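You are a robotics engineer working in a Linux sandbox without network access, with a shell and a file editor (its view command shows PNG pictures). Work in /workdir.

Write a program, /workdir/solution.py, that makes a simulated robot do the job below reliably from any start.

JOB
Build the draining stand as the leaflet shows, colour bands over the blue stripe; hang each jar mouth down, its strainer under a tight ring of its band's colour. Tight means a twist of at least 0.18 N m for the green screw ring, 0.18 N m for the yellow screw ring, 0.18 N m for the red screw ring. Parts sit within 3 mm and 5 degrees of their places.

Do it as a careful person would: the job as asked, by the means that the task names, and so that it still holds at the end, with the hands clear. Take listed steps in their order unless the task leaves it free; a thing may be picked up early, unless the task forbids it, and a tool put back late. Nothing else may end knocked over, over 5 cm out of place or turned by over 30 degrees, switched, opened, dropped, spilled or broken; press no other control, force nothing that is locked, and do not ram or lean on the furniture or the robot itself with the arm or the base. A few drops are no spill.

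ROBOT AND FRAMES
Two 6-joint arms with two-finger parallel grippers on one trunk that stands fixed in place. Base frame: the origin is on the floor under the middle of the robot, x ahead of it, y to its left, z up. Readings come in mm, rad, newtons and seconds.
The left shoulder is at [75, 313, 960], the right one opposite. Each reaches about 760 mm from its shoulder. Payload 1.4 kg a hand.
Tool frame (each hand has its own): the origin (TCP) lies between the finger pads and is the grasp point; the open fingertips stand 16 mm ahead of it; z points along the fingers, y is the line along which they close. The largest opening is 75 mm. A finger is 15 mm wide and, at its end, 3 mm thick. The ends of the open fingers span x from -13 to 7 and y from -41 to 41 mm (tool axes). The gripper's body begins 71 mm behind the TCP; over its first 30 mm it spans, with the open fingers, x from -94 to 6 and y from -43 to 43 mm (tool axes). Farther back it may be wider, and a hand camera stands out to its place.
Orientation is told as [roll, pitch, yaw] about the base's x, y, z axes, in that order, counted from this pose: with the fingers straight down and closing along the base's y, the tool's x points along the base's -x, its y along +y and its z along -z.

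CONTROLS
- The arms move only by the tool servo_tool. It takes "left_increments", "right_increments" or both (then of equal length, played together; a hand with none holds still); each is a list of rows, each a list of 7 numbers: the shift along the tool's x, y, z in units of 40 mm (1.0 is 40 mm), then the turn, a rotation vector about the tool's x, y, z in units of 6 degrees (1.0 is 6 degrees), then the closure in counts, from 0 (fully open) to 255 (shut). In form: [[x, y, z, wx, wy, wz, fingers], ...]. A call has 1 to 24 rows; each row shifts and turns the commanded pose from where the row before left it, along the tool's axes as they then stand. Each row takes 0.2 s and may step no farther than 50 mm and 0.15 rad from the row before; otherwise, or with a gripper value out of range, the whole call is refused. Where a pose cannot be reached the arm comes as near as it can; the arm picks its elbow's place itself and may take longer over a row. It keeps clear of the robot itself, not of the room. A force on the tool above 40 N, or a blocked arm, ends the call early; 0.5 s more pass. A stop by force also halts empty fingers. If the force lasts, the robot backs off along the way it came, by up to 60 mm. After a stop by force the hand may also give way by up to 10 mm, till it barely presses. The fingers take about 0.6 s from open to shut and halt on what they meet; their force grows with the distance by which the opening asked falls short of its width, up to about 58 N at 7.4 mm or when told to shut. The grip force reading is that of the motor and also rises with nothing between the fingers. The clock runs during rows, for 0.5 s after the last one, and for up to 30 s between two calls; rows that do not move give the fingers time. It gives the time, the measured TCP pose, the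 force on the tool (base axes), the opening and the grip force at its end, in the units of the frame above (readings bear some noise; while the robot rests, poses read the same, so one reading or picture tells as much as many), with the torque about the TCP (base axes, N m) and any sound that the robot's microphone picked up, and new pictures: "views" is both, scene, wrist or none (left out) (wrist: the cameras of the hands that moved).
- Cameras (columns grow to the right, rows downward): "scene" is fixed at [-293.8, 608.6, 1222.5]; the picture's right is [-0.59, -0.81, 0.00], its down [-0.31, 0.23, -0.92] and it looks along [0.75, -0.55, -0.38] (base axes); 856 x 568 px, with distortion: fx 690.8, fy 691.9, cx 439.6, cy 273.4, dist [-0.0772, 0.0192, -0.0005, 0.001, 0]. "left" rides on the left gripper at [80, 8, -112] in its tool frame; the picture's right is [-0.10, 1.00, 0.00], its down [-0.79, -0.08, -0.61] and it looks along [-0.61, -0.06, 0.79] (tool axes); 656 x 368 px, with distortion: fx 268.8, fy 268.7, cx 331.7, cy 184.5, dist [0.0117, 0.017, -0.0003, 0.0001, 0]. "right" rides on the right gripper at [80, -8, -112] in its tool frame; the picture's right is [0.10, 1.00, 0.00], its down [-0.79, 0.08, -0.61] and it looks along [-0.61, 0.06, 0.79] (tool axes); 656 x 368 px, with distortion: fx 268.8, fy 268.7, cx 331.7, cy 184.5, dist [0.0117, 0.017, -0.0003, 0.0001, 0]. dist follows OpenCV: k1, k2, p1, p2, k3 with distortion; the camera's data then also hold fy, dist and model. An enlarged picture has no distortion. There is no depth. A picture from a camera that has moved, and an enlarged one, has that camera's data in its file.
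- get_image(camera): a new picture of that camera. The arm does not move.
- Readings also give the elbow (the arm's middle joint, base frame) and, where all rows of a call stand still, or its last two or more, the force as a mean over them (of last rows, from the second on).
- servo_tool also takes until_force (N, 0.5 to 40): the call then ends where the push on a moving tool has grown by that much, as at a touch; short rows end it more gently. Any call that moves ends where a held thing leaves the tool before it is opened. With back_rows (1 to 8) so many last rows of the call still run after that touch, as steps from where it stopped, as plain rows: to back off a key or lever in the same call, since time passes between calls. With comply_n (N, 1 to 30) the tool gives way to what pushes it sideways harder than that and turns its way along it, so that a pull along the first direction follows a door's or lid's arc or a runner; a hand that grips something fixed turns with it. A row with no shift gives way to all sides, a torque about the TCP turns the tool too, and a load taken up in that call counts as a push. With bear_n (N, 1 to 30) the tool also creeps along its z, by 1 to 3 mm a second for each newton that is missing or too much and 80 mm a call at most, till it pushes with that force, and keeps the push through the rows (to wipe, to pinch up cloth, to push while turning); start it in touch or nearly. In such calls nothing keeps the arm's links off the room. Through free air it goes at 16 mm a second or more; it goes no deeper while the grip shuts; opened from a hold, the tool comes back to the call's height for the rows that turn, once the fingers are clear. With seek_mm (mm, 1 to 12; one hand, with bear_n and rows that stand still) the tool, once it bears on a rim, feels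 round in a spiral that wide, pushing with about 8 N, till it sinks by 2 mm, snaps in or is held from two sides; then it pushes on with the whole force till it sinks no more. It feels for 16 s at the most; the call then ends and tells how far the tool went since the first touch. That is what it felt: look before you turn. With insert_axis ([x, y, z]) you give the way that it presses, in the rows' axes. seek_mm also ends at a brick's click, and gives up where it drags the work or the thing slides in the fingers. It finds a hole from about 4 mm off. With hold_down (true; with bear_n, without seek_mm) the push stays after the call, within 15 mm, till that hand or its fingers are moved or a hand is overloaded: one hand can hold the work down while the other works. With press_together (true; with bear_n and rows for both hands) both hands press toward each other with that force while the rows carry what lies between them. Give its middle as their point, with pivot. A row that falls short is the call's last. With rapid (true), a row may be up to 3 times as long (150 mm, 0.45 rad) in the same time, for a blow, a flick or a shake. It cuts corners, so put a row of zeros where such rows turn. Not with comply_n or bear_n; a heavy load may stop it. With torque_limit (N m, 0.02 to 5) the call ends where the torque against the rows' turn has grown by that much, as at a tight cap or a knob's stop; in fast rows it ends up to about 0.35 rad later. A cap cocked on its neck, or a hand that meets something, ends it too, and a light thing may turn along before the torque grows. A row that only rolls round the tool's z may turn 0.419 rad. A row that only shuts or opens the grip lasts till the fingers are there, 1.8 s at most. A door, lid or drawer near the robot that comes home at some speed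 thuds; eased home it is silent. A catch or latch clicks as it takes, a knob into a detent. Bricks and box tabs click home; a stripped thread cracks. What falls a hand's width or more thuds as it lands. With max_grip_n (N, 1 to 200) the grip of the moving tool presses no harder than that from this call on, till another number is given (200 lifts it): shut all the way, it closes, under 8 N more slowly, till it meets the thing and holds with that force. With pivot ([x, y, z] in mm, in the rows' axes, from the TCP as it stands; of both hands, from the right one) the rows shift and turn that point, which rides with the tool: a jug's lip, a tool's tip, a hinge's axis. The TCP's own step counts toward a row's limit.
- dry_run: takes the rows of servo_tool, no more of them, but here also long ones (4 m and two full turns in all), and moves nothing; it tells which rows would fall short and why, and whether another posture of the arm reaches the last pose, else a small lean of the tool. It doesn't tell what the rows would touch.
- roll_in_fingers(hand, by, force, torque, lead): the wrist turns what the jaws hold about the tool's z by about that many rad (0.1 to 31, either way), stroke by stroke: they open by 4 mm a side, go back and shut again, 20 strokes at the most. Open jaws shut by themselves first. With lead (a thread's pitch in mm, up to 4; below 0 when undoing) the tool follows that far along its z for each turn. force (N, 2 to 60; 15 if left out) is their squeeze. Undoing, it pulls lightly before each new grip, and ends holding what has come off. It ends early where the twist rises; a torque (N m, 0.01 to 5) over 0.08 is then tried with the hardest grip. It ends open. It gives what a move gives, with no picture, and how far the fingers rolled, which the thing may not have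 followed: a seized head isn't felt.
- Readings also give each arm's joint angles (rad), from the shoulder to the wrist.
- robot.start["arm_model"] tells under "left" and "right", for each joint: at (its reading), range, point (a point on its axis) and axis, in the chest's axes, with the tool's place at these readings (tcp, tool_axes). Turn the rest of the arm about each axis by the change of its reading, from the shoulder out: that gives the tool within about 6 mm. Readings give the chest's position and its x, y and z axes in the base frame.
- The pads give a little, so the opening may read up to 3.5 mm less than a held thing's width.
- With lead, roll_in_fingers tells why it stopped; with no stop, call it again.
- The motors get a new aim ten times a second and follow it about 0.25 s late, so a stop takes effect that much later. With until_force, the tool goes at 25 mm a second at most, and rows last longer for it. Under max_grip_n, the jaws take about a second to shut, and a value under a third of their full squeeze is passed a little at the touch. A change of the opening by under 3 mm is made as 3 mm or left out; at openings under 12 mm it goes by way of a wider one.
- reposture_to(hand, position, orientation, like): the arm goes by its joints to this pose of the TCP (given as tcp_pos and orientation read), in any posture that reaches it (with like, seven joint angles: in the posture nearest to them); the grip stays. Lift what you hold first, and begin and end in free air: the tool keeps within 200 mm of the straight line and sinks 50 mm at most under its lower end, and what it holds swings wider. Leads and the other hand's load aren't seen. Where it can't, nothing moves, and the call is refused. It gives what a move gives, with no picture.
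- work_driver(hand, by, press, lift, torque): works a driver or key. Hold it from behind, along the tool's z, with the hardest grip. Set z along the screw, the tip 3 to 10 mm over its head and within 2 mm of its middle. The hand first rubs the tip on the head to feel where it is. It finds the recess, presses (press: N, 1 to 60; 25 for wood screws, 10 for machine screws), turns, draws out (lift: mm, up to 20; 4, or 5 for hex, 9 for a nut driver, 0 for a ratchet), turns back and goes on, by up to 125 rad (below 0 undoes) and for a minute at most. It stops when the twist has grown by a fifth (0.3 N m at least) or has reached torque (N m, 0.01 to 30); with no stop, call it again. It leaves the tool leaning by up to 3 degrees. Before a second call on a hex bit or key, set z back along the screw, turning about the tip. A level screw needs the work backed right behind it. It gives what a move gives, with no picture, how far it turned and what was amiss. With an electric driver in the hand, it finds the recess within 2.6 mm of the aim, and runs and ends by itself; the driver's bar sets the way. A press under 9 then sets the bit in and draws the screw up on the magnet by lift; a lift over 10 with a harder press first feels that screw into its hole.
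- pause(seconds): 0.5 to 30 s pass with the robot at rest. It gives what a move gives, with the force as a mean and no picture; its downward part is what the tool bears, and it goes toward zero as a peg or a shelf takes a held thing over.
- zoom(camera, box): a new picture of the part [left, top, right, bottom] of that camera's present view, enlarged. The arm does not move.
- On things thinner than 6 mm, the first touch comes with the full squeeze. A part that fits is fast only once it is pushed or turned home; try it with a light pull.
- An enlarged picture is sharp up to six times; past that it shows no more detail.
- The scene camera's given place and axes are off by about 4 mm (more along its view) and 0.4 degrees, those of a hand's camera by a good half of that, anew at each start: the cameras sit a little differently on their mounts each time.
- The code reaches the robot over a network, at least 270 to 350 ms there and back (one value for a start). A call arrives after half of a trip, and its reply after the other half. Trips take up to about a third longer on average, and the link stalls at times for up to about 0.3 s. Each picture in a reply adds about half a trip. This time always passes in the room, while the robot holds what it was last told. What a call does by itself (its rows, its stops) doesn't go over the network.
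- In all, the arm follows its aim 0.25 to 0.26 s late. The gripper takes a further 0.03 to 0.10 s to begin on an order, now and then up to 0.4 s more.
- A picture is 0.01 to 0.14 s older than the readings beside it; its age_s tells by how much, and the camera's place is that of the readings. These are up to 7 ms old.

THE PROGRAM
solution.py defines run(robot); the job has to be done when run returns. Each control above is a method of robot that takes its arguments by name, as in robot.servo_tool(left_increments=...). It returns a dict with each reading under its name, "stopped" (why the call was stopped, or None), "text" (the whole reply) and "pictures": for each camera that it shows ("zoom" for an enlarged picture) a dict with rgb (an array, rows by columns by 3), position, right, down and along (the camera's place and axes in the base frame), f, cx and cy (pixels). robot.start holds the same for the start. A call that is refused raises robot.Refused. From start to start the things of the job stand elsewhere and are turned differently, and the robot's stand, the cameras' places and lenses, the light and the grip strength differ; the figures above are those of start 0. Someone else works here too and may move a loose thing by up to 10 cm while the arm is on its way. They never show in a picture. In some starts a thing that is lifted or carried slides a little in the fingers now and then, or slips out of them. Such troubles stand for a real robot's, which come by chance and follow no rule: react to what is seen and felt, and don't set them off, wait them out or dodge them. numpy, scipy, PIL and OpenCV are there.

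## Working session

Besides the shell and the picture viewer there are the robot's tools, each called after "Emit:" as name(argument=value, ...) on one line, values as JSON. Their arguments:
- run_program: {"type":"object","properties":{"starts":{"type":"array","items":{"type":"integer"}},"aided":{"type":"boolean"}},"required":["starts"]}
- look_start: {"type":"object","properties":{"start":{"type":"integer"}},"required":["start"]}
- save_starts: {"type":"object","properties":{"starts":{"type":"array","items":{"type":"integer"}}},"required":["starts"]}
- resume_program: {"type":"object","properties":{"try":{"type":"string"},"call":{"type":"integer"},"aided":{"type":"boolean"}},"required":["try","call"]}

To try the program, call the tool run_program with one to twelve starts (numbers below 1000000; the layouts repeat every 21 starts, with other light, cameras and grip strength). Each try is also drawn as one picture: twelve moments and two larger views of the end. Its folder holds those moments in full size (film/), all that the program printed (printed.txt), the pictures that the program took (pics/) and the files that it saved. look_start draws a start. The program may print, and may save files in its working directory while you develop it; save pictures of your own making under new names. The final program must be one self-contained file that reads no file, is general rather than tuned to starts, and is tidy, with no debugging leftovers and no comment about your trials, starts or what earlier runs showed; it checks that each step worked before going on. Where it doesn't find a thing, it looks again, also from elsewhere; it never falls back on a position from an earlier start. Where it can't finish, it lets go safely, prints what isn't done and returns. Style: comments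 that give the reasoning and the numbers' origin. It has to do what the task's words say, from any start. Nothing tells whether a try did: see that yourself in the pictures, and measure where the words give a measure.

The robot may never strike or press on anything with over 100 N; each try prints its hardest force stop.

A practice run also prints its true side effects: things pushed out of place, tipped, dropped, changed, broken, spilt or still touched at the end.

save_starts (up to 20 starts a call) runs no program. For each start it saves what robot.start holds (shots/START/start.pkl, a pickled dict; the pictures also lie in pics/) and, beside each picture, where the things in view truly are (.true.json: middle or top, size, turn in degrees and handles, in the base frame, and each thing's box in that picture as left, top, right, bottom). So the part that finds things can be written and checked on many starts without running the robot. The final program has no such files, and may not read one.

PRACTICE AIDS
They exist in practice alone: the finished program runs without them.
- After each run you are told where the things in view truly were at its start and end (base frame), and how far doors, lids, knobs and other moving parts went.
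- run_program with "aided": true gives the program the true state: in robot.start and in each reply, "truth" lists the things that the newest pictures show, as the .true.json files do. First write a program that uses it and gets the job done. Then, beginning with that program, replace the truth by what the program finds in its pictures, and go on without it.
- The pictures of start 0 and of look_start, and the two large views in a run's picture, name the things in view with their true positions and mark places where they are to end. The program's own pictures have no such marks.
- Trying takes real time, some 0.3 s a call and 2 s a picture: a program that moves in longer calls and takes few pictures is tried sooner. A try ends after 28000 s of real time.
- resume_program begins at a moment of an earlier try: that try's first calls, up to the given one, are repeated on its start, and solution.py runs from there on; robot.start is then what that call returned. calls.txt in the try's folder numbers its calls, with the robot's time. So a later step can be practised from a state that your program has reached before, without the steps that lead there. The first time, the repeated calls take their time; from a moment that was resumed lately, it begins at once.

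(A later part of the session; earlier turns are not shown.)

```bash
cd /workdir; ls; ls dev dev/src; wc -l dev/src/*.py; cat dev/lib.py; cat dev/src/10_geometry.py dev/src/20_kinematics.py
```

```text
dev
pics
runs
shots
solution.py
start0
survey
view
dev:
__pycache__
boxpnp.py
cal1.py
cal1_0.pkl
cal1_14.pkl
cal1_8.pkl
cal1_9.pkl
cal2.py
cal2_0.pkl
cal2_14.pkl
cal2_8.pkl
cal2_9.pkl
cal3.py
cal4.py
cal5.py
dims.py
dims2.py
eng.py
grip_view.py
k2.py
kin.py
lib.py
meas.py
off.py
rig.py
sheet.py
src
survey.pkl
survey_design.py
t1.py
t_board.py
t_col.py
t_find.py
t_first.py
t_zoom.py
truecal.pkl

dev/src:
10_geometry.py
20_kinematics.py
30_shapes.py
40_arm.py
50_pictures.py
60_estimate.py
70_finding.py
  102 dev/src/10_geometry.py
   62 dev/src/20_kinematics.py
  209 dev/src/30_shapes.py
   94 dev/src/40_arm.py
  229 dev/src/50_pictures.py
  110 dev/src/60_estimate.py
  206 dev/src/70_finding.py
 1012 total
"""loads the source modules into one namespace for offline work"""
import glob,os
os.environ['OPENBLAS_NUM_THREADS']='1'
for _f in sorted(glob.glob('/workdir/dev/src/*.py')): exec(compile(open(_f).read(),_f,'exec'))
np.set_printoptions(precision=2,suppress=True,linewidth=200)
import itertools

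import cv2
import numpy as np
from scipy.spatial import ConvexHull
from scipy.spatial.transform import Rotation

cv2.setNumThreads(1)

# ----------------------------------------------------------------------------------------------------------------
# Geometry. Lengths are mm and angles rad. A pose is a 4 x 4 matrix; most helpers take stacks of them as well.
# ----------------------------------------------------------------------------------------------------------------

DEG = np.pi / 180
X, Y, UP = np.eye(3)
DOWN = np.diag([-1.0, 1.0, -1.0])  # the tool's axes at orientation [0, 0, 0]


def norm(v):
    return np.sqrt((np.asarray(v, float) ** 2).sum(-1))


def unit(v):
    return v / (norm(v)[..., None] + 1e-12)


def cross(a, b):
    a, b = np.asarray(a), np.asarray(b)
    return a[..., [1, 2, 0]] * b[..., [2, 0, 1]] - a[..., [2, 0, 1]] * b[..., [1, 2, 0]]


def pose(place=(0, 0, 0), axes=np.eye(3)):
    place = np.asarray(place, float)
    T = np.zeros(np.broadcast_shapes(place.shape[:-1], axes.shape[:-2]) + (4, 4))
    T[..., :3, :3], T[..., :3, 3], T[..., 3, 3] = axes, place, 1
    return T


def turn(axis, angle):
    """The pose that turns about axis 0, 1 or 2."""
    angle = np.asarray(angle, float)
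    i, j = (axis + 1) % 3, (axis + 2) % 3
    T = np.zeros(angle.shape + (4, 4))
    T[..., axis, axis] = T[..., 3, 3] = 1
    T[..., i, i] = T[..., j, j] = np.cos(angle)
    T[..., j, i], T[..., i, j] = np.sin(angle), -np.sin(angle)
    return T


def rotation(vector):
    return Rotation.from_rotvec(vector).as_matrix()


def rotation_vector(R):
    return Rotation.from_matrix(R).as_rotvec()


def inverse(T):
    R = np.swapaxes(T[..., :3, :3], -1, -2)
    return pose(-(R @ T[..., :3, 3:])[..., 0], R)


def carry(T, points):
    """Points (n x 3) given in the frame T, told in the frame that T is given in."""
    return points @ np.swapaxes(T[..., :3, :3], -1, -2) + T[..., None, :3, 3]


def local(T, points):
    """The reverse of carry, for one pose."""
    return (points - T[:3, 3]) @ T[:3, :3]


def shifted(T, by):
    T = T.copy()
    T[..., :3, 3] += by
    return T


def nudged(T, change):
    """T shifted by change[:3] and turned about its own origin by change[3:], both in the outer axes."""
    return pose(T[..., :3, 3] + change[..., :3], rotation(change[..., 3:]) @ T[..., :3, :3])


def difference(A, B):
    """The change that takes A to B."""
    turned = rotation_vector(B[..., :3, :3] @ np.swapaxes(A[..., :3, :3], -1, -2))
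    return np.concatenate([B[..., :3, 3] - A[..., :3, 3], turned], -1)


def angle_between(a, b):
    return np.arctan2(norm(cross(a, b)), (a * b).sum(-1))


def swung(T, axis):
    """T turned about its origin by the least angle that lays its z along the given axis."""
    return nudged(T, np.r_[0, 0, 0, unit(cross(T[:3, 2], axis)) * angle_between(T[:3, 2], axis)])


def grid(*values):
    """All combinations of the values, as one flat array for each."""
    return [g.ravel() for g in np.meshgrid(*[np.asarray(v, float) for v in values], indexing="ij")]


# ----------------------------------------------------------------------------------------------------------------
# The arm in closed form. The lengths and ranges are those of robot.start["arm_model"]; the six angles are counted
# so that both arms share one formula (all zero: upper arm, forearm and tool point straight up).
# ----------------------------------------------------------------------------------------------------------------

HANDS = ("left", "right")
FOOT = {"left": np.array([60.0, 300.0, 960.0]), "right": np.array([60.0, -300.0, 960.0])}
SIGN = {"left": np.array([-1, 1, 1, 1, -1, -1]), "right": np.ones(6)}
SHOULDER, UPPER_ARM, FOREARM, WRIST, TOOL = (20, 0, 0), 264.0, (-60, 0, 245), 74.0, (44, 0, 166.3)
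# The ranges, less a margin. The elbow stays 20 degrees short of stretched, where it would lose its hold on the reach.
LOWEST = np.array([-120, -85, 34, -85, -82, -115]) * DEG
HIGHEST = np.array([120, 115, 170, 85, 82, 115]) * DEG


def links(angles):
    """The frames of upper arm, forearm, wrist and tool, from the arm's foot."""
    a = np.moveaxis(angles, -1, 0)
    upper = turn(2, a[0]) @ pose(SHOULDER) @ turn(1, a[1])
    fore = upper @ pose(UPPER_ARM * UP) @ turn(1, a[2])
    wrist = fore @ pose(FOREARM) @ turn(1, a[3])
    return upper, fore, wrist, wrist @ pose(WRIST * UP) @ turn(0, a[4]) @ turn(2, a[5]) @ pose(TOOL)


def solve_angles(T):
    """The elbow-up angles that put the tool at T (from the foot); not-a-number where it is out of reach."""
    centre = T[..., :3, 3] - T[..., :3, :3] @ np.array(TOOL)
    heading = np.arctan2(centre[..., 1], centre[..., 0])
    M = turn(2, -heading) @ T
    pitch = np.arctan2(M[..., 0, 2], M[..., 2, 2]) % (2 * np.pi)
    out = norm(centre[..., :2]) - SHOULDER[0] - WRIST * np.sin(pitch)
    up = centre[..., 2] - WRIST * np.cos(pitch)
    fore = norm(FOREARM)
    cosine = (out ** 2 + up ** 2 - UPPER_ARM ** 2 - fore ** 2) / (2 * UPPER_ARM * fore)
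    bend = np.arccos(np.where(np.abs(cosine) < 1, cosine, np.nan))
    lift = np.arctan2(out, up) - np.arctan2(fore * np.sin(bend), UPPER_ARM + fore * cosine)
    elbow = bend + np.arctan2(-FOREARM[0], FOREARM[2])
    return np.stack([heading, lift, elbow, pitch - lift - elbow, -np.arcsin(np.clip(M[..., 1, 2], -1, 1)),
                     np.arctan2(M[..., 1, 0], M[..., 1, 1])], -1)


def leeway(angles):
    """How far the angles keep from the ends of their ranges (rad); below zero where they can't be taken."""
    return np.nan_to_num(np.minimum(angles - LOWEST, HIGHEST - angles).min(-1), nan=-9.0)


def levers(angles):
    """The lever (m) that the hand's weight has about each joint."""
    upper, fore, wrist, tool = links(angles)
    hand = carry(tool, np.array([[-40.0, 0, -120]]))[..., 0, :]
    joints = [(upper, 1), (fore, 1), (wrist, 1), (wrist @ pose(WRIST * UP), 0)]
    arms = [cross(F[..., :3, k], hand - F[..., :3, 3])[..., 2] / -1000 for F, k in joints]
    return np.stack([0 * arms[0], *arms, 0 * arms[0]], -1)


def read_pose(reply, hand):
    return pose(reply[hand + "_tcp_pos"], Rotation.from_euler("xyz", reply[hand + "_orientation"]).as_matrix() @ DOWN)


def read_angles(reply, hand):
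    return solve_angles(shifted(read_pose(reply, hand), -FOOT[hand]))
```

```bash
cd /workdir; cat dev/src/30_shapes.py dev/src/40_arm.py
```

```text
# ----------------------------------------------------------------------------------------------------------------
# Shapes. One model of each part serves to find it, to tell what it hides and to keep clear of it. The outer sizes
# are the parts' own; the finer ones (chamfers, slots, necks) were measured in enlarged pictures.
# ----------------------------------------------------------------------------------------------------------------

TABLE = 735.0  # height of the table top; the calibration puts the arms' feet where this holds
BOARD = 10.0  # thickness of the two blue boards
SOCKET_X, SOCKET_TOP, DISH_FLOOR = 124.0, 23.0, 3.0
LEG_HALF, LEG_SHOULDER = 40.5, 26.5  # from the leg's middle to its ends, and to the shoulder that bears the bar
BAR_HALF = 4.0
HOLE_X = {"green": -74.0, "yellow": 0.0, "red": 74.0}  # each hole's place along the bar, by the colour of its band
JAR_HALF, JAR_RADIUS, JAR_SHOULDER, NECK_RADIUS = 51.0, 28.0, 33.0, 19.0
STRAINER_HALF, FLANGE = 6.5, 2.0
RING_HALF, RING_LIP = 8.0, 3.0


class Convex:
    """A convex body, less the convex holes that are cut through it."""

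    def __init__(self, corners, holes=()):
        self.corners = np.asarray(corners, float)
        planes = np.unique(ConvexHull(self.corners).equations.round(6), axis=0)
        self.normals, self.offsets, self.holes = planes[:, :3].T, planes[:, 3], holes

    def distance(self, points):
        """Below zero inside; outside it is never more than the true distance."""
        d = (points @ self.normals + self.offsets).max(-1)
        for hole in self.holes:
            d = np.maximum(d, -hole.distance(points))
        return d

    def span(self, eye, rays):
        """Where the lines eye + t * rays enter and leave the body."""
        slope = rays @ self.normals
        t = -(eye @ self.normals + self.offsets) / np.where(np.abs(slope) < 1e-9, 1e-9, slope)
        return np.where(slope < -1e-9, t, -1e9).max(-1), np.where(slope >= -1e-9, t, 1e9).min(-1)

    def hides(self, eye, points, skin):
        """Whether more than skin mm of the body lie between the eye and each point."""
        length = norm(points - eye)
        rays = (points - eye) / length[:, None]
        enter, leave = self.span(eye, rays)
        enter, leave = np.maximum(enter, 0), np.minimum(leave, length)
        depth = leave - enter
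        for hole in self.holes:
            a, b = hole.span(eye, rays)
            depth -= np.maximum(np.minimum(b, leave) - np.maximum(a, enter), 0)
        return depth > skin


def box(a, b, z0, z1, x=0.0, y=0.0, holes=()):
    return Convex(list(itertools.product((x - a, x + a), (y - b, y + b), (z0, z1))), holes)


def drum(radius, z0, z1, x=0.0, holes=()):
    return Convex(np.vstack([circle(radius, z, 20, x)[:, :3] for z in (z0, z1)]), holes)


def line(a, b, step=5.0, margin=1.5):
    """Points along an edge, each followed by the edge's direction."""
    a, b = np.array(a, float), np.array(b, float)
    length = norm(b - a)
    count = max(1, round((length - 2 * margin) / step))
    along = margin + (np.arange(count) + 0.5) / count * (length - 2 * margin)
    return np.c_[a + along[:, None] * unit(b - a), np.tile(unit(b - a), (count, 1))]


def rectangle(a, b, z, x=0.0, y=0.0, **spacing):
    corners = [(x - a, y - b, z), (x + a, y - b, z), (x + a, y + b, z), (x - a, y + b, z)]
    return np.vstack([line(p, q, **spacing) for p, q in zip(corners, corners[1:] + corners[:1])])


def uprights(a, b, z0, z1, x=0.0, **spacing):
    return np.vstack([line((x + i * a, j * b, z0), (x + i * a, j * b, z1), **spacing) for i in (-1, 1) for j in (-1, 1)])


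def circle(radius, z, count=32, x=0.0):
    a = np.arange(count) * 2 * np.pi / count
    return np.c_[x + radius * np.cos(a), radius * np.sin(a), z + 0 * a, -np.sin(a), np.cos(a), 0 * a]


class Rest:
    """One way to lie: turned by so many quarter turns about x or y, with the origin at this height. level is the
    height at which its cross-section is easiest to see, and it looks the same again after a spin of period."""

    def __init__(self, about, quarters, height, level, period):
        self.pose = shifted(turn(about, quarters * np.pi / 2), height * UP)
        self.level, self.period = level, period * DEG


class Shape:
    """bodies: its solid. edges: its sharp edges. sides: (radius, z0, z1) of its round walls, whose outline depends
    on where the eye is. rests: the ways in which it can lie on a level top, the usual one first. clear: its
    far edges show through it. coloured: how many of the bodies, if not all, show its colour."""

    def __init__(self, bodies, edges=(), sides=(), rests=(), clear=False, coloured=None):
        self.bodies, self.sides, self.rests, self.clear = bodies, sides, rests, clear
        self.coloured = bodies[:coloured]
        self.edges = np.vstack([np.zeros((0, 6)), *edges])
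        self.corners = np.vstack([body.corners for body in bodies])
        self.radius = norm(self.corners).max()
        self.round = bool(sides)

    def distance(self, points):
        return np.min([body.distance(points) for body in self.bodies], axis=0)

    def hides(self, eye, points, skin=0.8):
        return np.any([body.hides(eye, points, skin) for body in self.bodies], axis=0)

    def outline(self, eye):
        edges = [self.edges]
        for radius, z0, z1 in self.sides:
            if norm(eye[:2]) > 1.1 * radius:
                for a in np.arctan2(eye[1], eye[0]) + np.array([-1, 1]) * np.arccos(radius / norm(eye[:2])):
                    x, y = radius * np.cos(a), radius * np.sin(a)
                    edges.append(line((x, y, z0), (x, y, z1), step=max(2.0, (z1 - z0) / 14), margin=0.5))
        return np.vstack(edges)


ENDS = (-SOCKET_X, SOCKET_X)
LEAFLET = np.array([(x, y, z) for x in (-210, 210) for y, z in ((-96, 6), (51.5, 263.5), (-40, 0), (-96, 0))])
SHAPES = {
    "board": Shape(
        [box(135, 150, BOARD - 1.5, BOARD), box(135, 150, 0, BOARD)], [rectangle(135, 150, BOARD, step=10, margin=5)],
        rests=[Rest(0, 0, 0, 9.5, 180)], coloured=1),
    "leaflet": Shape(  # an A3 card that leans back by 30 degrees on a prop
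        [Convex(LEAFLET), Convex([(x, y, z) for x in (-208, 208) for y, z in ((-80, 0), (96, 0), (56, 255))])],
        [line(*LEAFLET[list(ends)], step=12) for ends in ((0, 4), (0, 1), (4, 5), (1, 5))],
        rests=[Rest(0, 0, 0, 5, 360)], coloured=1),
    "cloth": Shape([box(105, 52, 0, 55)], rests=[Rest(0, 0, 0, 15, 180)]),
    "dish": Shape(
        [box(141, 54, 0, 13.7, holes=[box(136.7, 49.7, DISH_FLOOR, 99)])]
        + [box(10.3, 30.3, 0, SOCKET_TOP, x, holes=[box(6.4, 26.4, DISH_FLOOR, 99, x)]) for x in ENDS],
        [rectangle(a, b, z, step=7, margin=10) for a, b, z in ((141, 54, 13.7), (136.7, 49.7, 13.7), (141, 54, 0))]
        + [rectangle(a, b, SOCKET_TOP, x, step=3, margin=2) for x in ENDS for a, b in ((10.3, 30.3), (6.4, 26.4))],
        rests=[Rest(0, 0, 0, 2.5, 180)]),
    "leg": Shape(
        [box(5, 25, -LEG_HALF, LEG_SHOULDER), box(5, 14, LEG_SHOULDER, 37.5), box(3.5, 12, 37.5, LEG_HALF)],
        [uprights(5, 25, -LEG_HALF, LEG_SHOULDER, step=4), uprights(5, 14, LEG_SHOULDER, 37.5, step=3, margin=1),
         rectangle(3.5, 12, LEG_HALF, step=3), rectangle(5, 25, -LEG_HALF, step=3)]
        + [rectangle(5, 5.5, LEG_SHOULDER, y=y, step=3) for y in (-19.5, 19.5)],
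        rests=[Rest(0, 0, LEG_HALF, 45, 180), Rest(1, 1, 5, 9, 360), Rest(0, 1, 25, 30, 360)]),
    "bar": Shape(
        [box(138, 37, -BAR_HALF, BAR_HALF, holes=[drum(24.6, -9, 9, x) for x in HOLE_X.values()]
             + [box(5.7, 14.8, -9, 9, x) for x in ENDS])],
        [rectangle(138, 37, z, step=7) for z in (-BAR_HALF, BAR_HALF)]
        + [circle(24.5, BAR_HALF, 28, x) for x in HOLE_X.values()]
        + [rectangle(5.7, 14.8, BAR_HALF, x, step=3) for x in ENDS],
        rests=[Rest(0, 0, 20, 23, 180), Rest(0, 0, BAR_HALF, 7, 180)]),  # it comes on trestles, 16 mm high
    "ring": Shape(
        [drum(23, -RING_HALF, 5.5, holes=[drum(19.5, -9, 5)]), drum(21.8, 5, RING_HALF, holes=[drum(14.7, 4, 9)])],
        [circle(14.5, RING_HALF), circle(21.8, RING_HALF), circle(23, -RING_HALF), circle(19.5, -RING_HALF)],
        [(23, -RING_HALF, 5)], [Rest(0, 0, RING_HALF, 14, 0), Rest(0, 2, RING_HALF, 2, 0), Rest(0, 1, 23, 38, 360)]),
    "strainer": Shape(
        [drum(19, STRAINER_HALF - FLANGE, STRAINER_HALF), drum(15.9, -5.2, STRAINER_HALF - FLANGE),
         drum(14.5, -STRAINER_HALF, 0)],
        [circle(19, STRAINER_HALF), circle(19, STRAINER_HALF - FLANGE), circle(14, STRAINER_HALF),
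         circle(14.5, -STRAINER_HALF)], [(15.9, -5, 4)],
        [Rest(0, 0, STRAINER_HALF, 12, 0), Rest(0, 2, STRAINER_HALF, 1.5, 0)],
        coloured=1),  # the plug mirrors whatever it stands on
    "jar": Shape(
        [drum(JAR_RADIUS, -JAR_HALF, JAR_SHOULDER), drum(NECK_RADIUS, JAR_SHOULDER, JAR_HALF)],
        [circle(JAR_RADIUS, -JAR_HALF), circle(JAR_RADIUS, JAR_SHOULDER), circle(NECK_RADIUS, JAR_HALF),
         circle(17.3, JAR_HALF), circle(18, JAR_SHOULDER, 20)],
        [(JAR_RADIUS, -JAR_HALF, JAR_SHOULDER), (NECK_RADIUS, JAR_SHOULDER + 2, JAR_HALF)],
        [Rest(0, 0, JAR_HALF, 45, 0), Rest(0, 1, JAR_RADIUS, JAR_RADIUS, 360), Rest(0, 2, JAR_HALF, 57, 0)], clear=True),
}

# The hand, in the tool's frame. A finger is a plate with a straight front edge (x = 7) and a back edge that flares
# toward the root; it thickens from 3 mm at the tip. Each row holds z, the back edge's x and the thickness.
FINGER = np.array([(17, -2, 3), (10, -8, 3.2), (2, -14, 3.6), (-8, -23, 6), (-18, -33, 9), (-30, -47, 13),
                   (-39, -68, 16), (-46, -97, 19), (-60, -97, 20)])
WIDEST = 75.0


def finger_balls():
    balls = []
    for z, back, thick in FINGER[:-1]:
        r = thick / 2
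        for x in np.linspace(back + r, 7 - r, 2 + int((7 - back - 2 * r) / max(2.2 * r, 6))):
            balls.append((x, r, z - r * (z > 16), r + 0.3))
    return np.array(balls)


FINGER_BALLS = finger_balls()
HAND_BALLS = np.array(
    [(x, y, -68, 15) for x in (-82, -57, -32, -7) for y in (-32, 0, 32)]  # the plate that the fingers run on
    + [(-88, 0, -92, 17), (-44, 0, -98, 33), (-44, 0, -132, 33), (-44, 0, -166, 36)]  # the motors behind it
    + [(x, 0, -120, 8) for x in (-5, 12, 29, 46, 63)] + [(89, -5, -120, 18), (89, 5, -120, 18)])  # stick and camera
LINK_BALLS = (np.array([(0, 0, z, 45) for z in (60, 130, 200, 264)]),
              np.array([(-60, 0, z, 38) for z in (50, 105, 160, 215)]),
              np.array([(0, 0, 0, 40), (-35, 0, 25, 38), (-55, 0, 64, 36), (-82, 0, 64, 36)]))


def hand_balls(width):
    """Balls (x, y, z, radius) that fill the hand at this opening."""
    finger = FINGER_BALLS + [0, width / 2, 0, 0]
    return np.vstack([finger, finger * [1, -1, 1, 1], HAND_BALLS])


def hand_shape(width, spare):
    """What of the hand its own camera can see, grown by spare mm."""
    bodies = [box(55 + spare, 62 + spare, -110, -50 + spare, -45)]
    for side, rows in itertools.product((-1, 1), (FINGER[:6], FINGER[5:])):
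        bodies.append(Convex([(x, side * (width / 2 + y), z + spare * (z > 16)) for z, back, thick in rows
                              for x in (back - spare, 7 + spare) for y in (-spare / 3, thick + spare)]))
    return Shape(bodies)


# ----------------------------------------------------------------------------------------------------------------
# Where the hands truly are. The readings come from the motors, so they miss the joints' zero errors, how the arm
# stands on its foot, how it bends under its own weight and the play in its gears. The pictures tell these.
# ----------------------------------------------------------------------------------------------------------------

ZEROS, STAND, MOUNT, BEND = slice(0, 6), slice(6, 12), slice(12, 18), slice(18, 24)
# What to expect of them, and within how much: the hand is 2 to 6 degrees and some mm off, the camera's mount 2 mm
# and 0.2 degrees. The bend is in rad for each metre of the hand's lever; light wrists give most.
USUAL_ERRORS = np.r_[np.zeros(18), np.array([0, 1.6, -0.6, 4.7, 8.5, 0]) * DEG]
ERROR_SPREAD = np.r_[np.array([0.7, 1, 1, 3, 2.5, 4]) * DEG, 10, 6, 8, np.array([0.4, 1.2, 0.3]) * DEG,
                     2.2, 2.2, 2.2, [0.25 * DEG] * 3, np.array([0.01, 0.6, 0.7, 1, 2.5, 0.01]) * DEG]
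PLAY = np.array([0.1, 0.02, 0.02, 0.0, 0.05, 0.05]) * DEG  # how far each link trails its motor
WOBBLE_SPREAD = np.r_[[0.6] * 3, [0.12 * DEG] * 3]  # what all of this leaves unexplained in any one posture


class Arm:
    """What is known of one arm: its errors, what it was last told and what it last read."""

    def __init__(self, hand, start):
        self.hand, self.errors = hand, USUAL_ERRORS.copy()
        self.angles = read_angles(start, hand)
        self.aim = self.angles.copy()
        self.closure, self.width = 0.0, start[hand + "_grip_width"]
        self.lens = camera_on_tool(start["pictures"][hand], start, hand)
        self.white = np.zeros(3)
        self.wobble = np.zeros(6)
        self.force, self.torque = np.zeros(3), np.zeros(3)

    def frames(self, angles, errors=None):
        """Where the links truly are at these readings."""
        e = self.errors if errors is None else errors
        foot = nudged(pose(FOOT[self.hand]), e[..., STAND])
        return [foot @ F for F in links(angles + e[..., ZEROS] + e[..., BEND] * levers(angles))]

    def tool_at(self, angles):
        return self.frames(angles)[3]

    def angles_for(self, T):
        """The readings at which the tool truly is at T."""
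        foot = nudged(pose(FOOT[self.hand]), self.errors[STAND])
        angles = solve_angles(inverse(foot) @ T) - self.errors[ZEROS]
        return angles - self.errors[BEND] * levers(angles)

    def link_angles(self):
        """The readings, less the play: a link trails its motor on the side away from where the motor pulls."""
        return self.angles - PLAY * np.tanh((self.aim - self.angles) / 0.002)

    def tool(self):
        return nudged(self.tool_at(self.link_angles()), self.wobble)

    def camera_on_tool(self):
        return self.lens @ nudged(np.eye(4), self.errors[MOUNT])

    def balls(self, angles, width):
        """Centres and radii of balls that fill arm and hand."""
        sets = LINK_BALLS + (hand_balls(width),)
        centres = [carry(F, balls[:, :3]) for F, balls in zip(self.frames(angles), sets)]
        return np.concatenate(centres, -2), np.concatenate([balls[:, 3] for balls in sets])


class Stance:
    """An arm at the moment of a picture, with the wobble that it had just then."""

    def __init__(self, arm):
        self.arm, self.angles, self.width = arm, arm.link_angles(), arm.width
        self.wobble = np.zeros(6)
        self.balls = arm.balls(self.angles, self.width)
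        self.own_hand = hand_shape(self.width, 3.0)
        self.update()

    def update(self):
        """Works out the tool's pose, and how it changes with the arm's errors and the wobble."""
        step = 1e-5
        errors = self.arm.errors + np.vstack([np.zeros(len(ERROR_SPREAD)), step * np.eye(len(ERROR_SPREAD))])
        tools = nudged(self.arm.frames(self.angles, errors)[3], self.wobble)
        cameras = tools @ self.arm.lens @ nudged(np.eye(4), errors[:, MOUNT])
        self.tool, self.camera = tools[0], cameras[0]
        self.tool_slope = np.c_[difference(tools[0], tools[1:]).T / step, np.eye(6)]
        self.camera_slope = np.c_[difference(cameras[0], cameras[1:]).T / step,
                                  moved_to(self.camera[:3, 3] - self.tool[:3, 3])]


def moved_to(lever):
    """Turns a small change of pose at one point of a body into that at the point lever away from it."""
    M = np.eye(6)
    M[:3, 3:] = cross(np.eye(3), lever).T
    return M


def camera_on_tool(picture, reply, hand):
    axes = Rotation.from_matrix(np.array([picture["right"], picture["down"], picture["along"]]).T).as_matrix()
    return inverse(read_pose(reply, hand)) @ pose(picture["position"], axes)
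```

```bash
cd /workdir; cat dev/src/50_pictures.py dev/src/60_estimate.py
```

```text
# ----------------------------------------------------------------------------------------------------------------
# Pictures.
# ----------------------------------------------------------------------------------------------------------------


def ramp(value, zero, one):
    return np.clip((value - zero) / (one - zero), 0, 1)


def tints(rgb):
    """Brightness, warmth (red over blue) and greenness, as logarithms, so that shade changes only the first."""
    r, g, b = np.moveaxis(np.log(rgb.astype(np.float32) + 4), -1, 0)
    return np.stack([np.maximum(np.maximum(r, g), b), r - b, g - (r + b) / 2], -1)


def white_of(pictures):
    """A camera's tints for white, from the brightest nearly colourless pixels: dish, leaflet and walls."""
    t = np.vstack([tints(cv2.resize(p["rgb"], None, fx=0.25, fy=0.25, interpolation=cv2.INTER_AREA)).reshape(-1, 3)
                   for p in pictures])
    t = t[(np.abs(t[:, 1] - 0.07) < 0.27) & (np.abs(t[:, 2]) < 0.12)]
    return np.median(t[t[:, 0] > np.percentile(t[:, 0], 85)], 0)


# How well a pixel fits each colour, from its brightness v, warmth w and greenness g against white. The limits lie
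# half way between the materials: (w, g) is about (0.45, 0.05) for the table, (0.8, 0.16) for the wooden parts,
# (-0.23, 0.04) for the boards, (-0.1, 0.11) for the jars and (-0.05, -0.01) for the strainers' steel.
COLOURS = {
    "lit": lambda v, w, g: np.maximum(ramp(v, -1.6, -1.25), ramp(np.hypot(w, 2 * g), 0.5, 0.8) * ramp(v, -2.2, -1.8)),
    "table": lambda v, w, g: ramp(w, 0.18, 0.28) * ramp(w, 0.72, 0.62) * ramp(np.abs(g - 0.05), 0.07, 0.045),
    "blue": lambda v, w, g: ramp(w, -0.08, -0.16) * ramp(g, 0.085, 0.06),
    "navy": lambda v, w, g: ramp(w, -0.15, -0.4),
    "white": lambda v, w, g: ramp(np.abs(w - 0.03), 0.19, 0.1) * ramp(np.abs(g), 0.065, 0.035) * ramp(v, -1.1, -0.7),
    "steel": lambda v, w, g: ramp(np.abs(w + 0.02), 0.15, 0.09) * ramp(g, 0.028, 0.008) * ramp(g, -0.08, -0.05),
    "jade": lambda v, w, g: ramp(g - 0.2 * np.maximum(w, 0), 0.05, 0.08) * ramp(w, 0.35, 0.25) * ramp(g, 0.3, 0.22),
    "wood": lambda v, w, g: ramp(w, 0.5, 0.68) * ramp(g, 0.085, 0.125) * ramp(g - 0.27 * w, 0.03, -0.02),
    "green": lambda v, w, g: ramp(g - 0.25 * np.maximum(w, 0), 0.22, 0.4) * ramp(w, 0.6, 0.4),
    "yellow": lambda v, w, g: ramp(w, 0.6, 0.9) * ramp(g - 0.25 * w, 0.0, 0.07),
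    "red": lambda v, w, g: ramp(g, -0.1, -0.3),
}


class View:
    """One picture, with both arms as they stood when it was taken."""

    def __init__(self, picture, reply, hand, stances):
        self.stances, self.stance = stances, stances[hand]
        self.other = stances[HANDS[1 - HANDS.index(hand)]]
        self.image = cv2.GaussianBlur(picture["rgb"], (0, 0), 0.7)
        self.size = np.array(self.image.shape[1::-1])
        self.focal = np.array([picture["f"], picture.get("fy", picture["f"])])
        self.centre = np.array([picture["cx"], picture["cy"]])
        self.lens = picture.get("dist", np.zeros(5))
        self.aside = inverse(self.stance.arm.lens) @ camera_on_tool(picture, reply, hand)
        self.maps = {}

    @property
    def camera(self):
        return self.stance.camera @ self.aside

    def project(self, points):
        p = local(self.camera, points)
        x, y = np.moveaxis(p[..., :2] / np.maximum(p[..., 2:], 1), -1, 0)
        k1, k2, p1, p2 = self.lens[:4]
        r2 = np.minimum(x * x + y * y, 4)
        k = 1 + k1 * r2 + k2 * r2 * r2
        return np.stack([x * k + 2 * p1 * x * y + p2 * (r2 + 2 * x * x),
                         y * k + 2 * p2 * x * y + p1 * (r2 + 2 * y * y)], -1) * self.focal + self.centre

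    def within(self, pixels, border=3):
        return ((pixels > border) & (pixels < self.size - 1 - border)).all(-1)

    def colour(self, name):
        if name not in self.maps:
            t = tints(cv2.GaussianBlur(self.image, (0, 0), 0.7)) - self.stance.arm.white.astype(np.float32)
            v, w, g = np.moveaxis(t, -1, 0)
            shade = 1 - 0.35 * np.clip(v, -1.5, 0)  # the cameras' tone curve makes colours stronger in the shade
            fit = COLOURS[name](v, w / shade, g / shade)
            self.maps[name] = (fit * (self.past_hands() if name == "lit" else self.colour("lit"))).astype(np.uint8)
        return self.maps[name]

    def past_hands(self):
        """A mask that is 255 where neither hand nor arm covers the picture."""
        mask = np.full(self.image.shape[:2], 255, np.uint8)
        for body in self.stance.own_hand.bodies:
            corners = self.project(carry(self.stance.tool, body.corners))
            cv2.fillConvexPoly(mask, cv2.convexHull(corners.astype(np.int32)), 0)
        centres, radii = self.other.balls
        depths = local(self.camera, centres)[:, 2]
        for pixel, depth, radius in zip(self.project(centres), depths, radii):
            if depth > 60 and np.abs(pixel).max() < 1e4:
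                cv2.circle(mask, pixel.astype(int).tolist(), int(self.focal[0] * (radius + 2) / depth), 0, -1)
        return mask

    def sample(self, pixels, colour=None):
        """The picture, or how well it fits a colour (0 to 1), at an array of pixels."""
        source = self.image if colour is None else self.colour(colour)
        values = cv2.remap(source, pixels.astype(np.float32), None, cv2.INTER_LINEAR, borderMode=cv2.BORDER_REPLICATE)
        return values / np.float32(1 if colour is None else 255)

    def hands_hide(self, points):
        eye = self.camera[:3, 3]
        tool = self.stance.tool
        hidden = self.stance.own_hand.hides(local(tool, eye), local(tool, points), 0.1)
        centres, radii = self.other.balls
        length = norm(points - eye)[:, None]
        along = (points - eye) / length @ (centres - eye).T
        aside = norm(centres - eye) ** 2 - along ** 2
        return hidden | ((aside < (radii + 3) ** 2) & (along > 0) & (along < length + 5)).any(1)


class Thing:
    """A thing on the table or in a hand. Its pose is told in the base frame, or in the tool's frame of its holder."""

    def __init__(self, kind, T, colour=None):
        self.kind, self.shape, self.pose, self.colour = kind, SHAPES[kind], T, colour
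        self.holder = None

    def seen_from(self, view):
        return self.pose if self.holder is None else view.stances[self.holder.hand].tool @ self.pose

    def place(self):
        return self.pose if self.holder is None else self.holder.tool() @ self.pose

    def distance(self, points):
        return self.shape.distance(local(self.place(), points))


def hidden_by(things, view, points):
    """Which points lie behind one of the things or behind a hand."""
    eye = view.camera[:3, 3]
    hidden = view.hands_hide(points)
    length = norm(points - eye)
    rays = (points - eye) / length[:, None]
    for thing in things:
        T = thing.seen_from(view)
        along = np.clip(rays @ (T[:3, 3] - eye), 0, length)
        near = ~hidden & (norm(eye + along[:, None] * rays - T[:3, 3]) < thing.shape.radius)
        if near.any():
            hidden[near] = thing.shape.hides(local(T, eye), local(T, points[near]), 1.5)
    return hidden


class Sighting:
    """The edges of one thing that one view should show, and where it does show them."""

    def __init__(self, view, thing, others):
        self.view, self.thing = view, thing
        T = thing.seen_from(view)
        eye = local(T, view.camera[:3, 3])
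        edges = thing.shape.outline(eye)
        edges = edges[view.within(view.project(carry(T, edges[:, :3])))]
        # A point is on the outline where the sight line just beside it misses the thing; that tells its inner side.
        self.side = np.zeros(len(edges))
        if len(edges):
            points = edges[:, :3]
            beside = unit(cross(points - eye, edges[:, 3:])) * 1.2
            hits = [np.any([body.hides(eye, 2 * (points + k * beside) - eye, 0) for body in thing.shape.coloured], 0)
                    for k in (1, -1)]
            keep = ~hidden_by([other for other in others if other is not thing], view, carry(T, points))
            if not thing.shape.clear:
                keep &= ~thing.shape.hides(eye, points)
            edges, self.side = edges[keep], (1.0 * hits[0] - hits[1])[keep]
        self.edges = edges
        self.weight = np.zeros(len(edges))

    def locate(self):
        """The points in the base frame and in the picture, and the picture's direction across each edge."""
        T = self.thing.seen_from(self.view)
        points, along = carry(T, self.edges[:, :3]), self.edges[:, 3:] @ T[:3, :3].T
        beside = unit(cross(points - self.view.camera[:3, 3], along))
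        pixels, ahead, across = self.view.project(np.stack([points, points + 0.1 * along, points + 0.1 * beside]))
        tangent = unit(ahead - pixels)
        normal = np.c_[-tangent[:, 1], tangent[:, 0]]
        scale = 10 * ((across - pixels) * normal).sum(1)
        return points, pixels, normal * np.sign(scale)[:, None], beside * np.abs(scale)[:, None]

    def search(self, reach, by_colour):
        """Looks up to reach mm across each edge: for where the thing's colour ends, or else for any sharp step."""
        _, pixels, normal, slope = self.locate()
        self.reach = reach = max(3.0 if by_colour else 2.0, reach * np.median(norm(slope)))
        step = max(0.5, reach / 12)
        offsets = np.arange(-reach - 2 * step, reach + 2.1 * step, step)
        track = pixels[:, None] + normal[:, None] * offsets[:, None]
        if by_colour:
            fit = self.view.sample(track, self.thing.colour) - 0.5 * self.view.sample(track, "lit")
            gain = np.cumsum(fit * -self.side[:, None], 1)
            gain -= 0.02 * np.abs(offsets) / step
            best = np.clip(gain.argmax(1), 1, len(offsets) - 2)
            rows = np.arange(len(best))
            clear = np.minimum(gain[rows, best] - gain[rows, np.maximum(best - 3, 0)],
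                               gain[rows, best] - gain[rows, np.minimum(best + 3, len(offsets) - 1)])
            found, self.weight = offsets[best] + step / 2, ramp(clear, 0.15, 0.6) * np.abs(self.side)
        else:
            tangent = np.c_[-normal[:, 1], normal[:, 0]][:, None]
            profile = sum(self.view.sample(track + k * tangent) for k in (-1.5, 0, 1.5)) / 3
            slope = norm(profile[:, 2:] - profile[:, :-2]) / (2 * step)
            left, middle, right = slope[:, :-2], slope[:, 1:-1], slope[:, 2:]
            merit = ((middle >= left) & (middle >= right)) * np.sqrt(middle) * np.exp(-(offsets[2:-2] / reach) ** 2)
            at = np.arange(len(merit)), merit.argmax(1)
            bend = np.minimum(left[at] - 2 * middle[at] + right[at], -1e-6)
            found = offsets[2:-2][at[1]] + step * np.clip(0.5 * (left[at] - right[at]) / bend, -0.5, 0.5)
            self.weight = ramp(middle[at], 2.5, 8) * (merit[at] > 0)
        self.targets = pixels + normal * found[:, None]

    def equations(self, share, doubt):
        """Normal equations for a change of the thing's pose against the camera. Points that are off by more than
        this share of the reach count less and less; doubt is the error that all the points may have in common."""
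        tolerance = share * self.reach
        points, pixels, normal, slope = self.locate()
        miss = ((self.targets - pixels) * normal).sum(1)
        rows = np.c_[slope, cross(points - self.thing.seen_from(self.view)[:3, 3], slope)]
        weight = self.weight / (1 + (miss / tolerance) ** 2) ** 2 / (2 * tolerance) ** 2
        H = rows.T @ (rows * weight[:, None])
        damp = np.linalg.inv(np.eye(6) + H * doubt ** 2)
        return damp @ H, damp @ (rows.T @ (weight * miss))

    def misses(self):
        _, pixels, normal, _ = self.locate()
        return np.where(self.weight > 0.3, np.abs(((self.targets - pixels) * normal).sum(1)), 99)

    def contrast(self):
        """For each point of the outline, how much more of the thing's colour lies just inside than just outside."""
        _, pixels, normal, slope = self.locate()
        inward = normal * (self.side * np.clip(2 * norm(slope), 2, 8))[:, None]
        track = np.stack([pixels + inward, pixels - inward], 1)
        colour, lit = self.view.sample(track, self.thing.colour), self.view.sample(track, "lit")
        return (colour[:, 0] - colour[:, 1])[(self.side != 0) & (lit[:, 0] > 0.5)]


# ----------------------------------------------------------------------------------------------------------------
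# One joint estimate of both arms' errors and of all the things' poses, with its covariance.
# ----------------------------------------------------------------------------------------------------------------


def spread(shift, height, tilt, spin):
    """How uncertain a pose is: sideways and in height (mm), in tilt and about the upright (degrees)."""
    return np.array([shift, shift, height, tilt * DEG, tilt * DEG, spin * DEG])


MODEL_DOUBT = spread(0.15, 0.15, 0.1, 0.1)  # a model's edges are no truer than this, however many are seen


def sightings(views, things, others):
    found = []
    for view, thing in itertools.product(views, things):
        centre = local(view.camera, thing.seen_from(view)[:3, 3])
        edge = np.abs(centre[:2] / max(centre[2], 1) * view.focal + view.centre - view.size / 2) - view.size / 2
        if centre[2] > 0 and edge.max() * centre[2] / view.focal[0] < 2 * thing.shape.radius:
            found.append(Sighting(view, thing, others))
    return [s for s in found if len(s.edges) >= 6]


class Estimate:
    def __init__(self, arms):
        self.arms, self.things = arms, []
        self.covariance = np.diag(np.tile(ERROR_SPREAD, 2) ** 2)
        self.head_start = np.concatenate([arms[hand].errors - USUAL_ERRORS for hand in HANDS])

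    def block(self, owner):
        size = len(ERROR_SPREAD)
        if isinstance(owner, Arm):
            return HANDS.index(owner.hand) * size + np.arange(size)
        return 2 * size + 6 * self.things.index(owner) + np.arange(6)

    def all(self, kind):
        return [thing for thing in self.things if thing.kind == kind]

    def add(self, thing, uncertainty):
        """Takes a thing in, or starts afresh with one that has been moved."""
        if thing not in self.things:
            self.things.append(thing)
            self.covariance = np.pad(self.covariance, (0, 6))
        block = self.block(thing)
        self.covariance[block, :] = self.covariance[:, block] = 0
        self.loosen(thing, uncertainty)

    def loosen(self, owner, uncertainty):
        block = self.block(owner)
        self.covariance[block, block] += uncertainty ** 2

    def remove(self, thing):
        block = self.block(thing)
        self.covariance = np.delete(np.delete(self.covariance, block, 0), block, 1)
        self.things.remove(thing)

    def adjust(self, views, things, rounds):
        """Fits the things' edges in the views. Each round is (reach in mm, whether to go by colour)."""
        stances = list({id(s): s for view in views for s in view.stances.values()}.values())
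        kept = len(self.covariance)
        prior = np.zeros((kept + 6 * len(stances),) * 2)
        prior[:kept, :kept] = np.linalg.inv(self.covariance)
        prior[kept:, kept:] = np.diag(np.tile(WOBBLE_SPREAD, len(stances)) ** -2.0)
        offset = np.concatenate([np.zeros(kept)] + [s.wobble for s in stances])
        offset[:len(self.head_start)], self.head_start = self.head_start, ()
        columns = {id(s): np.r_[self.block(s.arm), kept + 6 * i + np.arange(6)] for i, s in enumerate(stances)}
        H, seen = prior, []
        for stance in stances:
            stance.update()
        for number, (reach, by_colour) in enumerate(rounds):
            if number % 2 == 0:
                seen = sightings(views, things, self.things)
            for sighting in seen:
                sighting.search(reach, by_colour)
            for share in (1 / 2, 1 / 3):
                H, pull = prior.copy(), -prior @ offset
                for sighting in seen:
                    slope = self.slope(sighting, columns, len(prior))
                    used = np.flatnonzero(slope.any(0))
                    H6, pull6 = sighting.equations(share, MODEL_DOUBT)
                    H[np.ix_(used, used)] += slope[:, used].T @ H6 @ slope[:, used]
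                    pull[used] += slope[:, used].T @ pull6
                change = np.linalg.solve(H, pull)
                offset += change
                for arm in self.arms.values():
                    arm.errors = arm.errors + change[self.block(arm)]
                for thing in self.things:
                    thing.pose = nudged(thing.pose, change[self.block(thing)])
                for stance in stances:
                    stance.wobble = offset[columns[id(stance)][-6:]]
                    stance.update()
        self.covariance = np.linalg.inv(H)[:kept, :kept]
        return seen

    def slope(self, sighting, columns, size):
        """How the thing moves against the camera with each unknown."""
        view, thing = sighting.view, sighting.thing
        centre = thing.seen_from(view)[:3, 3]
        slope = np.zeros((6, size))
        slope[:, columns[id(view.stance)]] = -moved_to(centre - view.stance.camera[:3, 3]) @ view.stance.camera_slope
        if thing.holder is None:
            slope[:, self.block(thing)] = np.eye(6)
        else:
            stance = view.stances[thing.holder.hand]
            slope[:, columns[id(stance)]] += moved_to(centre - stance.tool[:3, 3]) @ stance.tool_slope
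            slope[:, self.block(thing)] = np.kron(np.eye(2), stance.tool[:3, :3])
        slope[np.abs(slope) < 1e-7] = 0
        return slope
```

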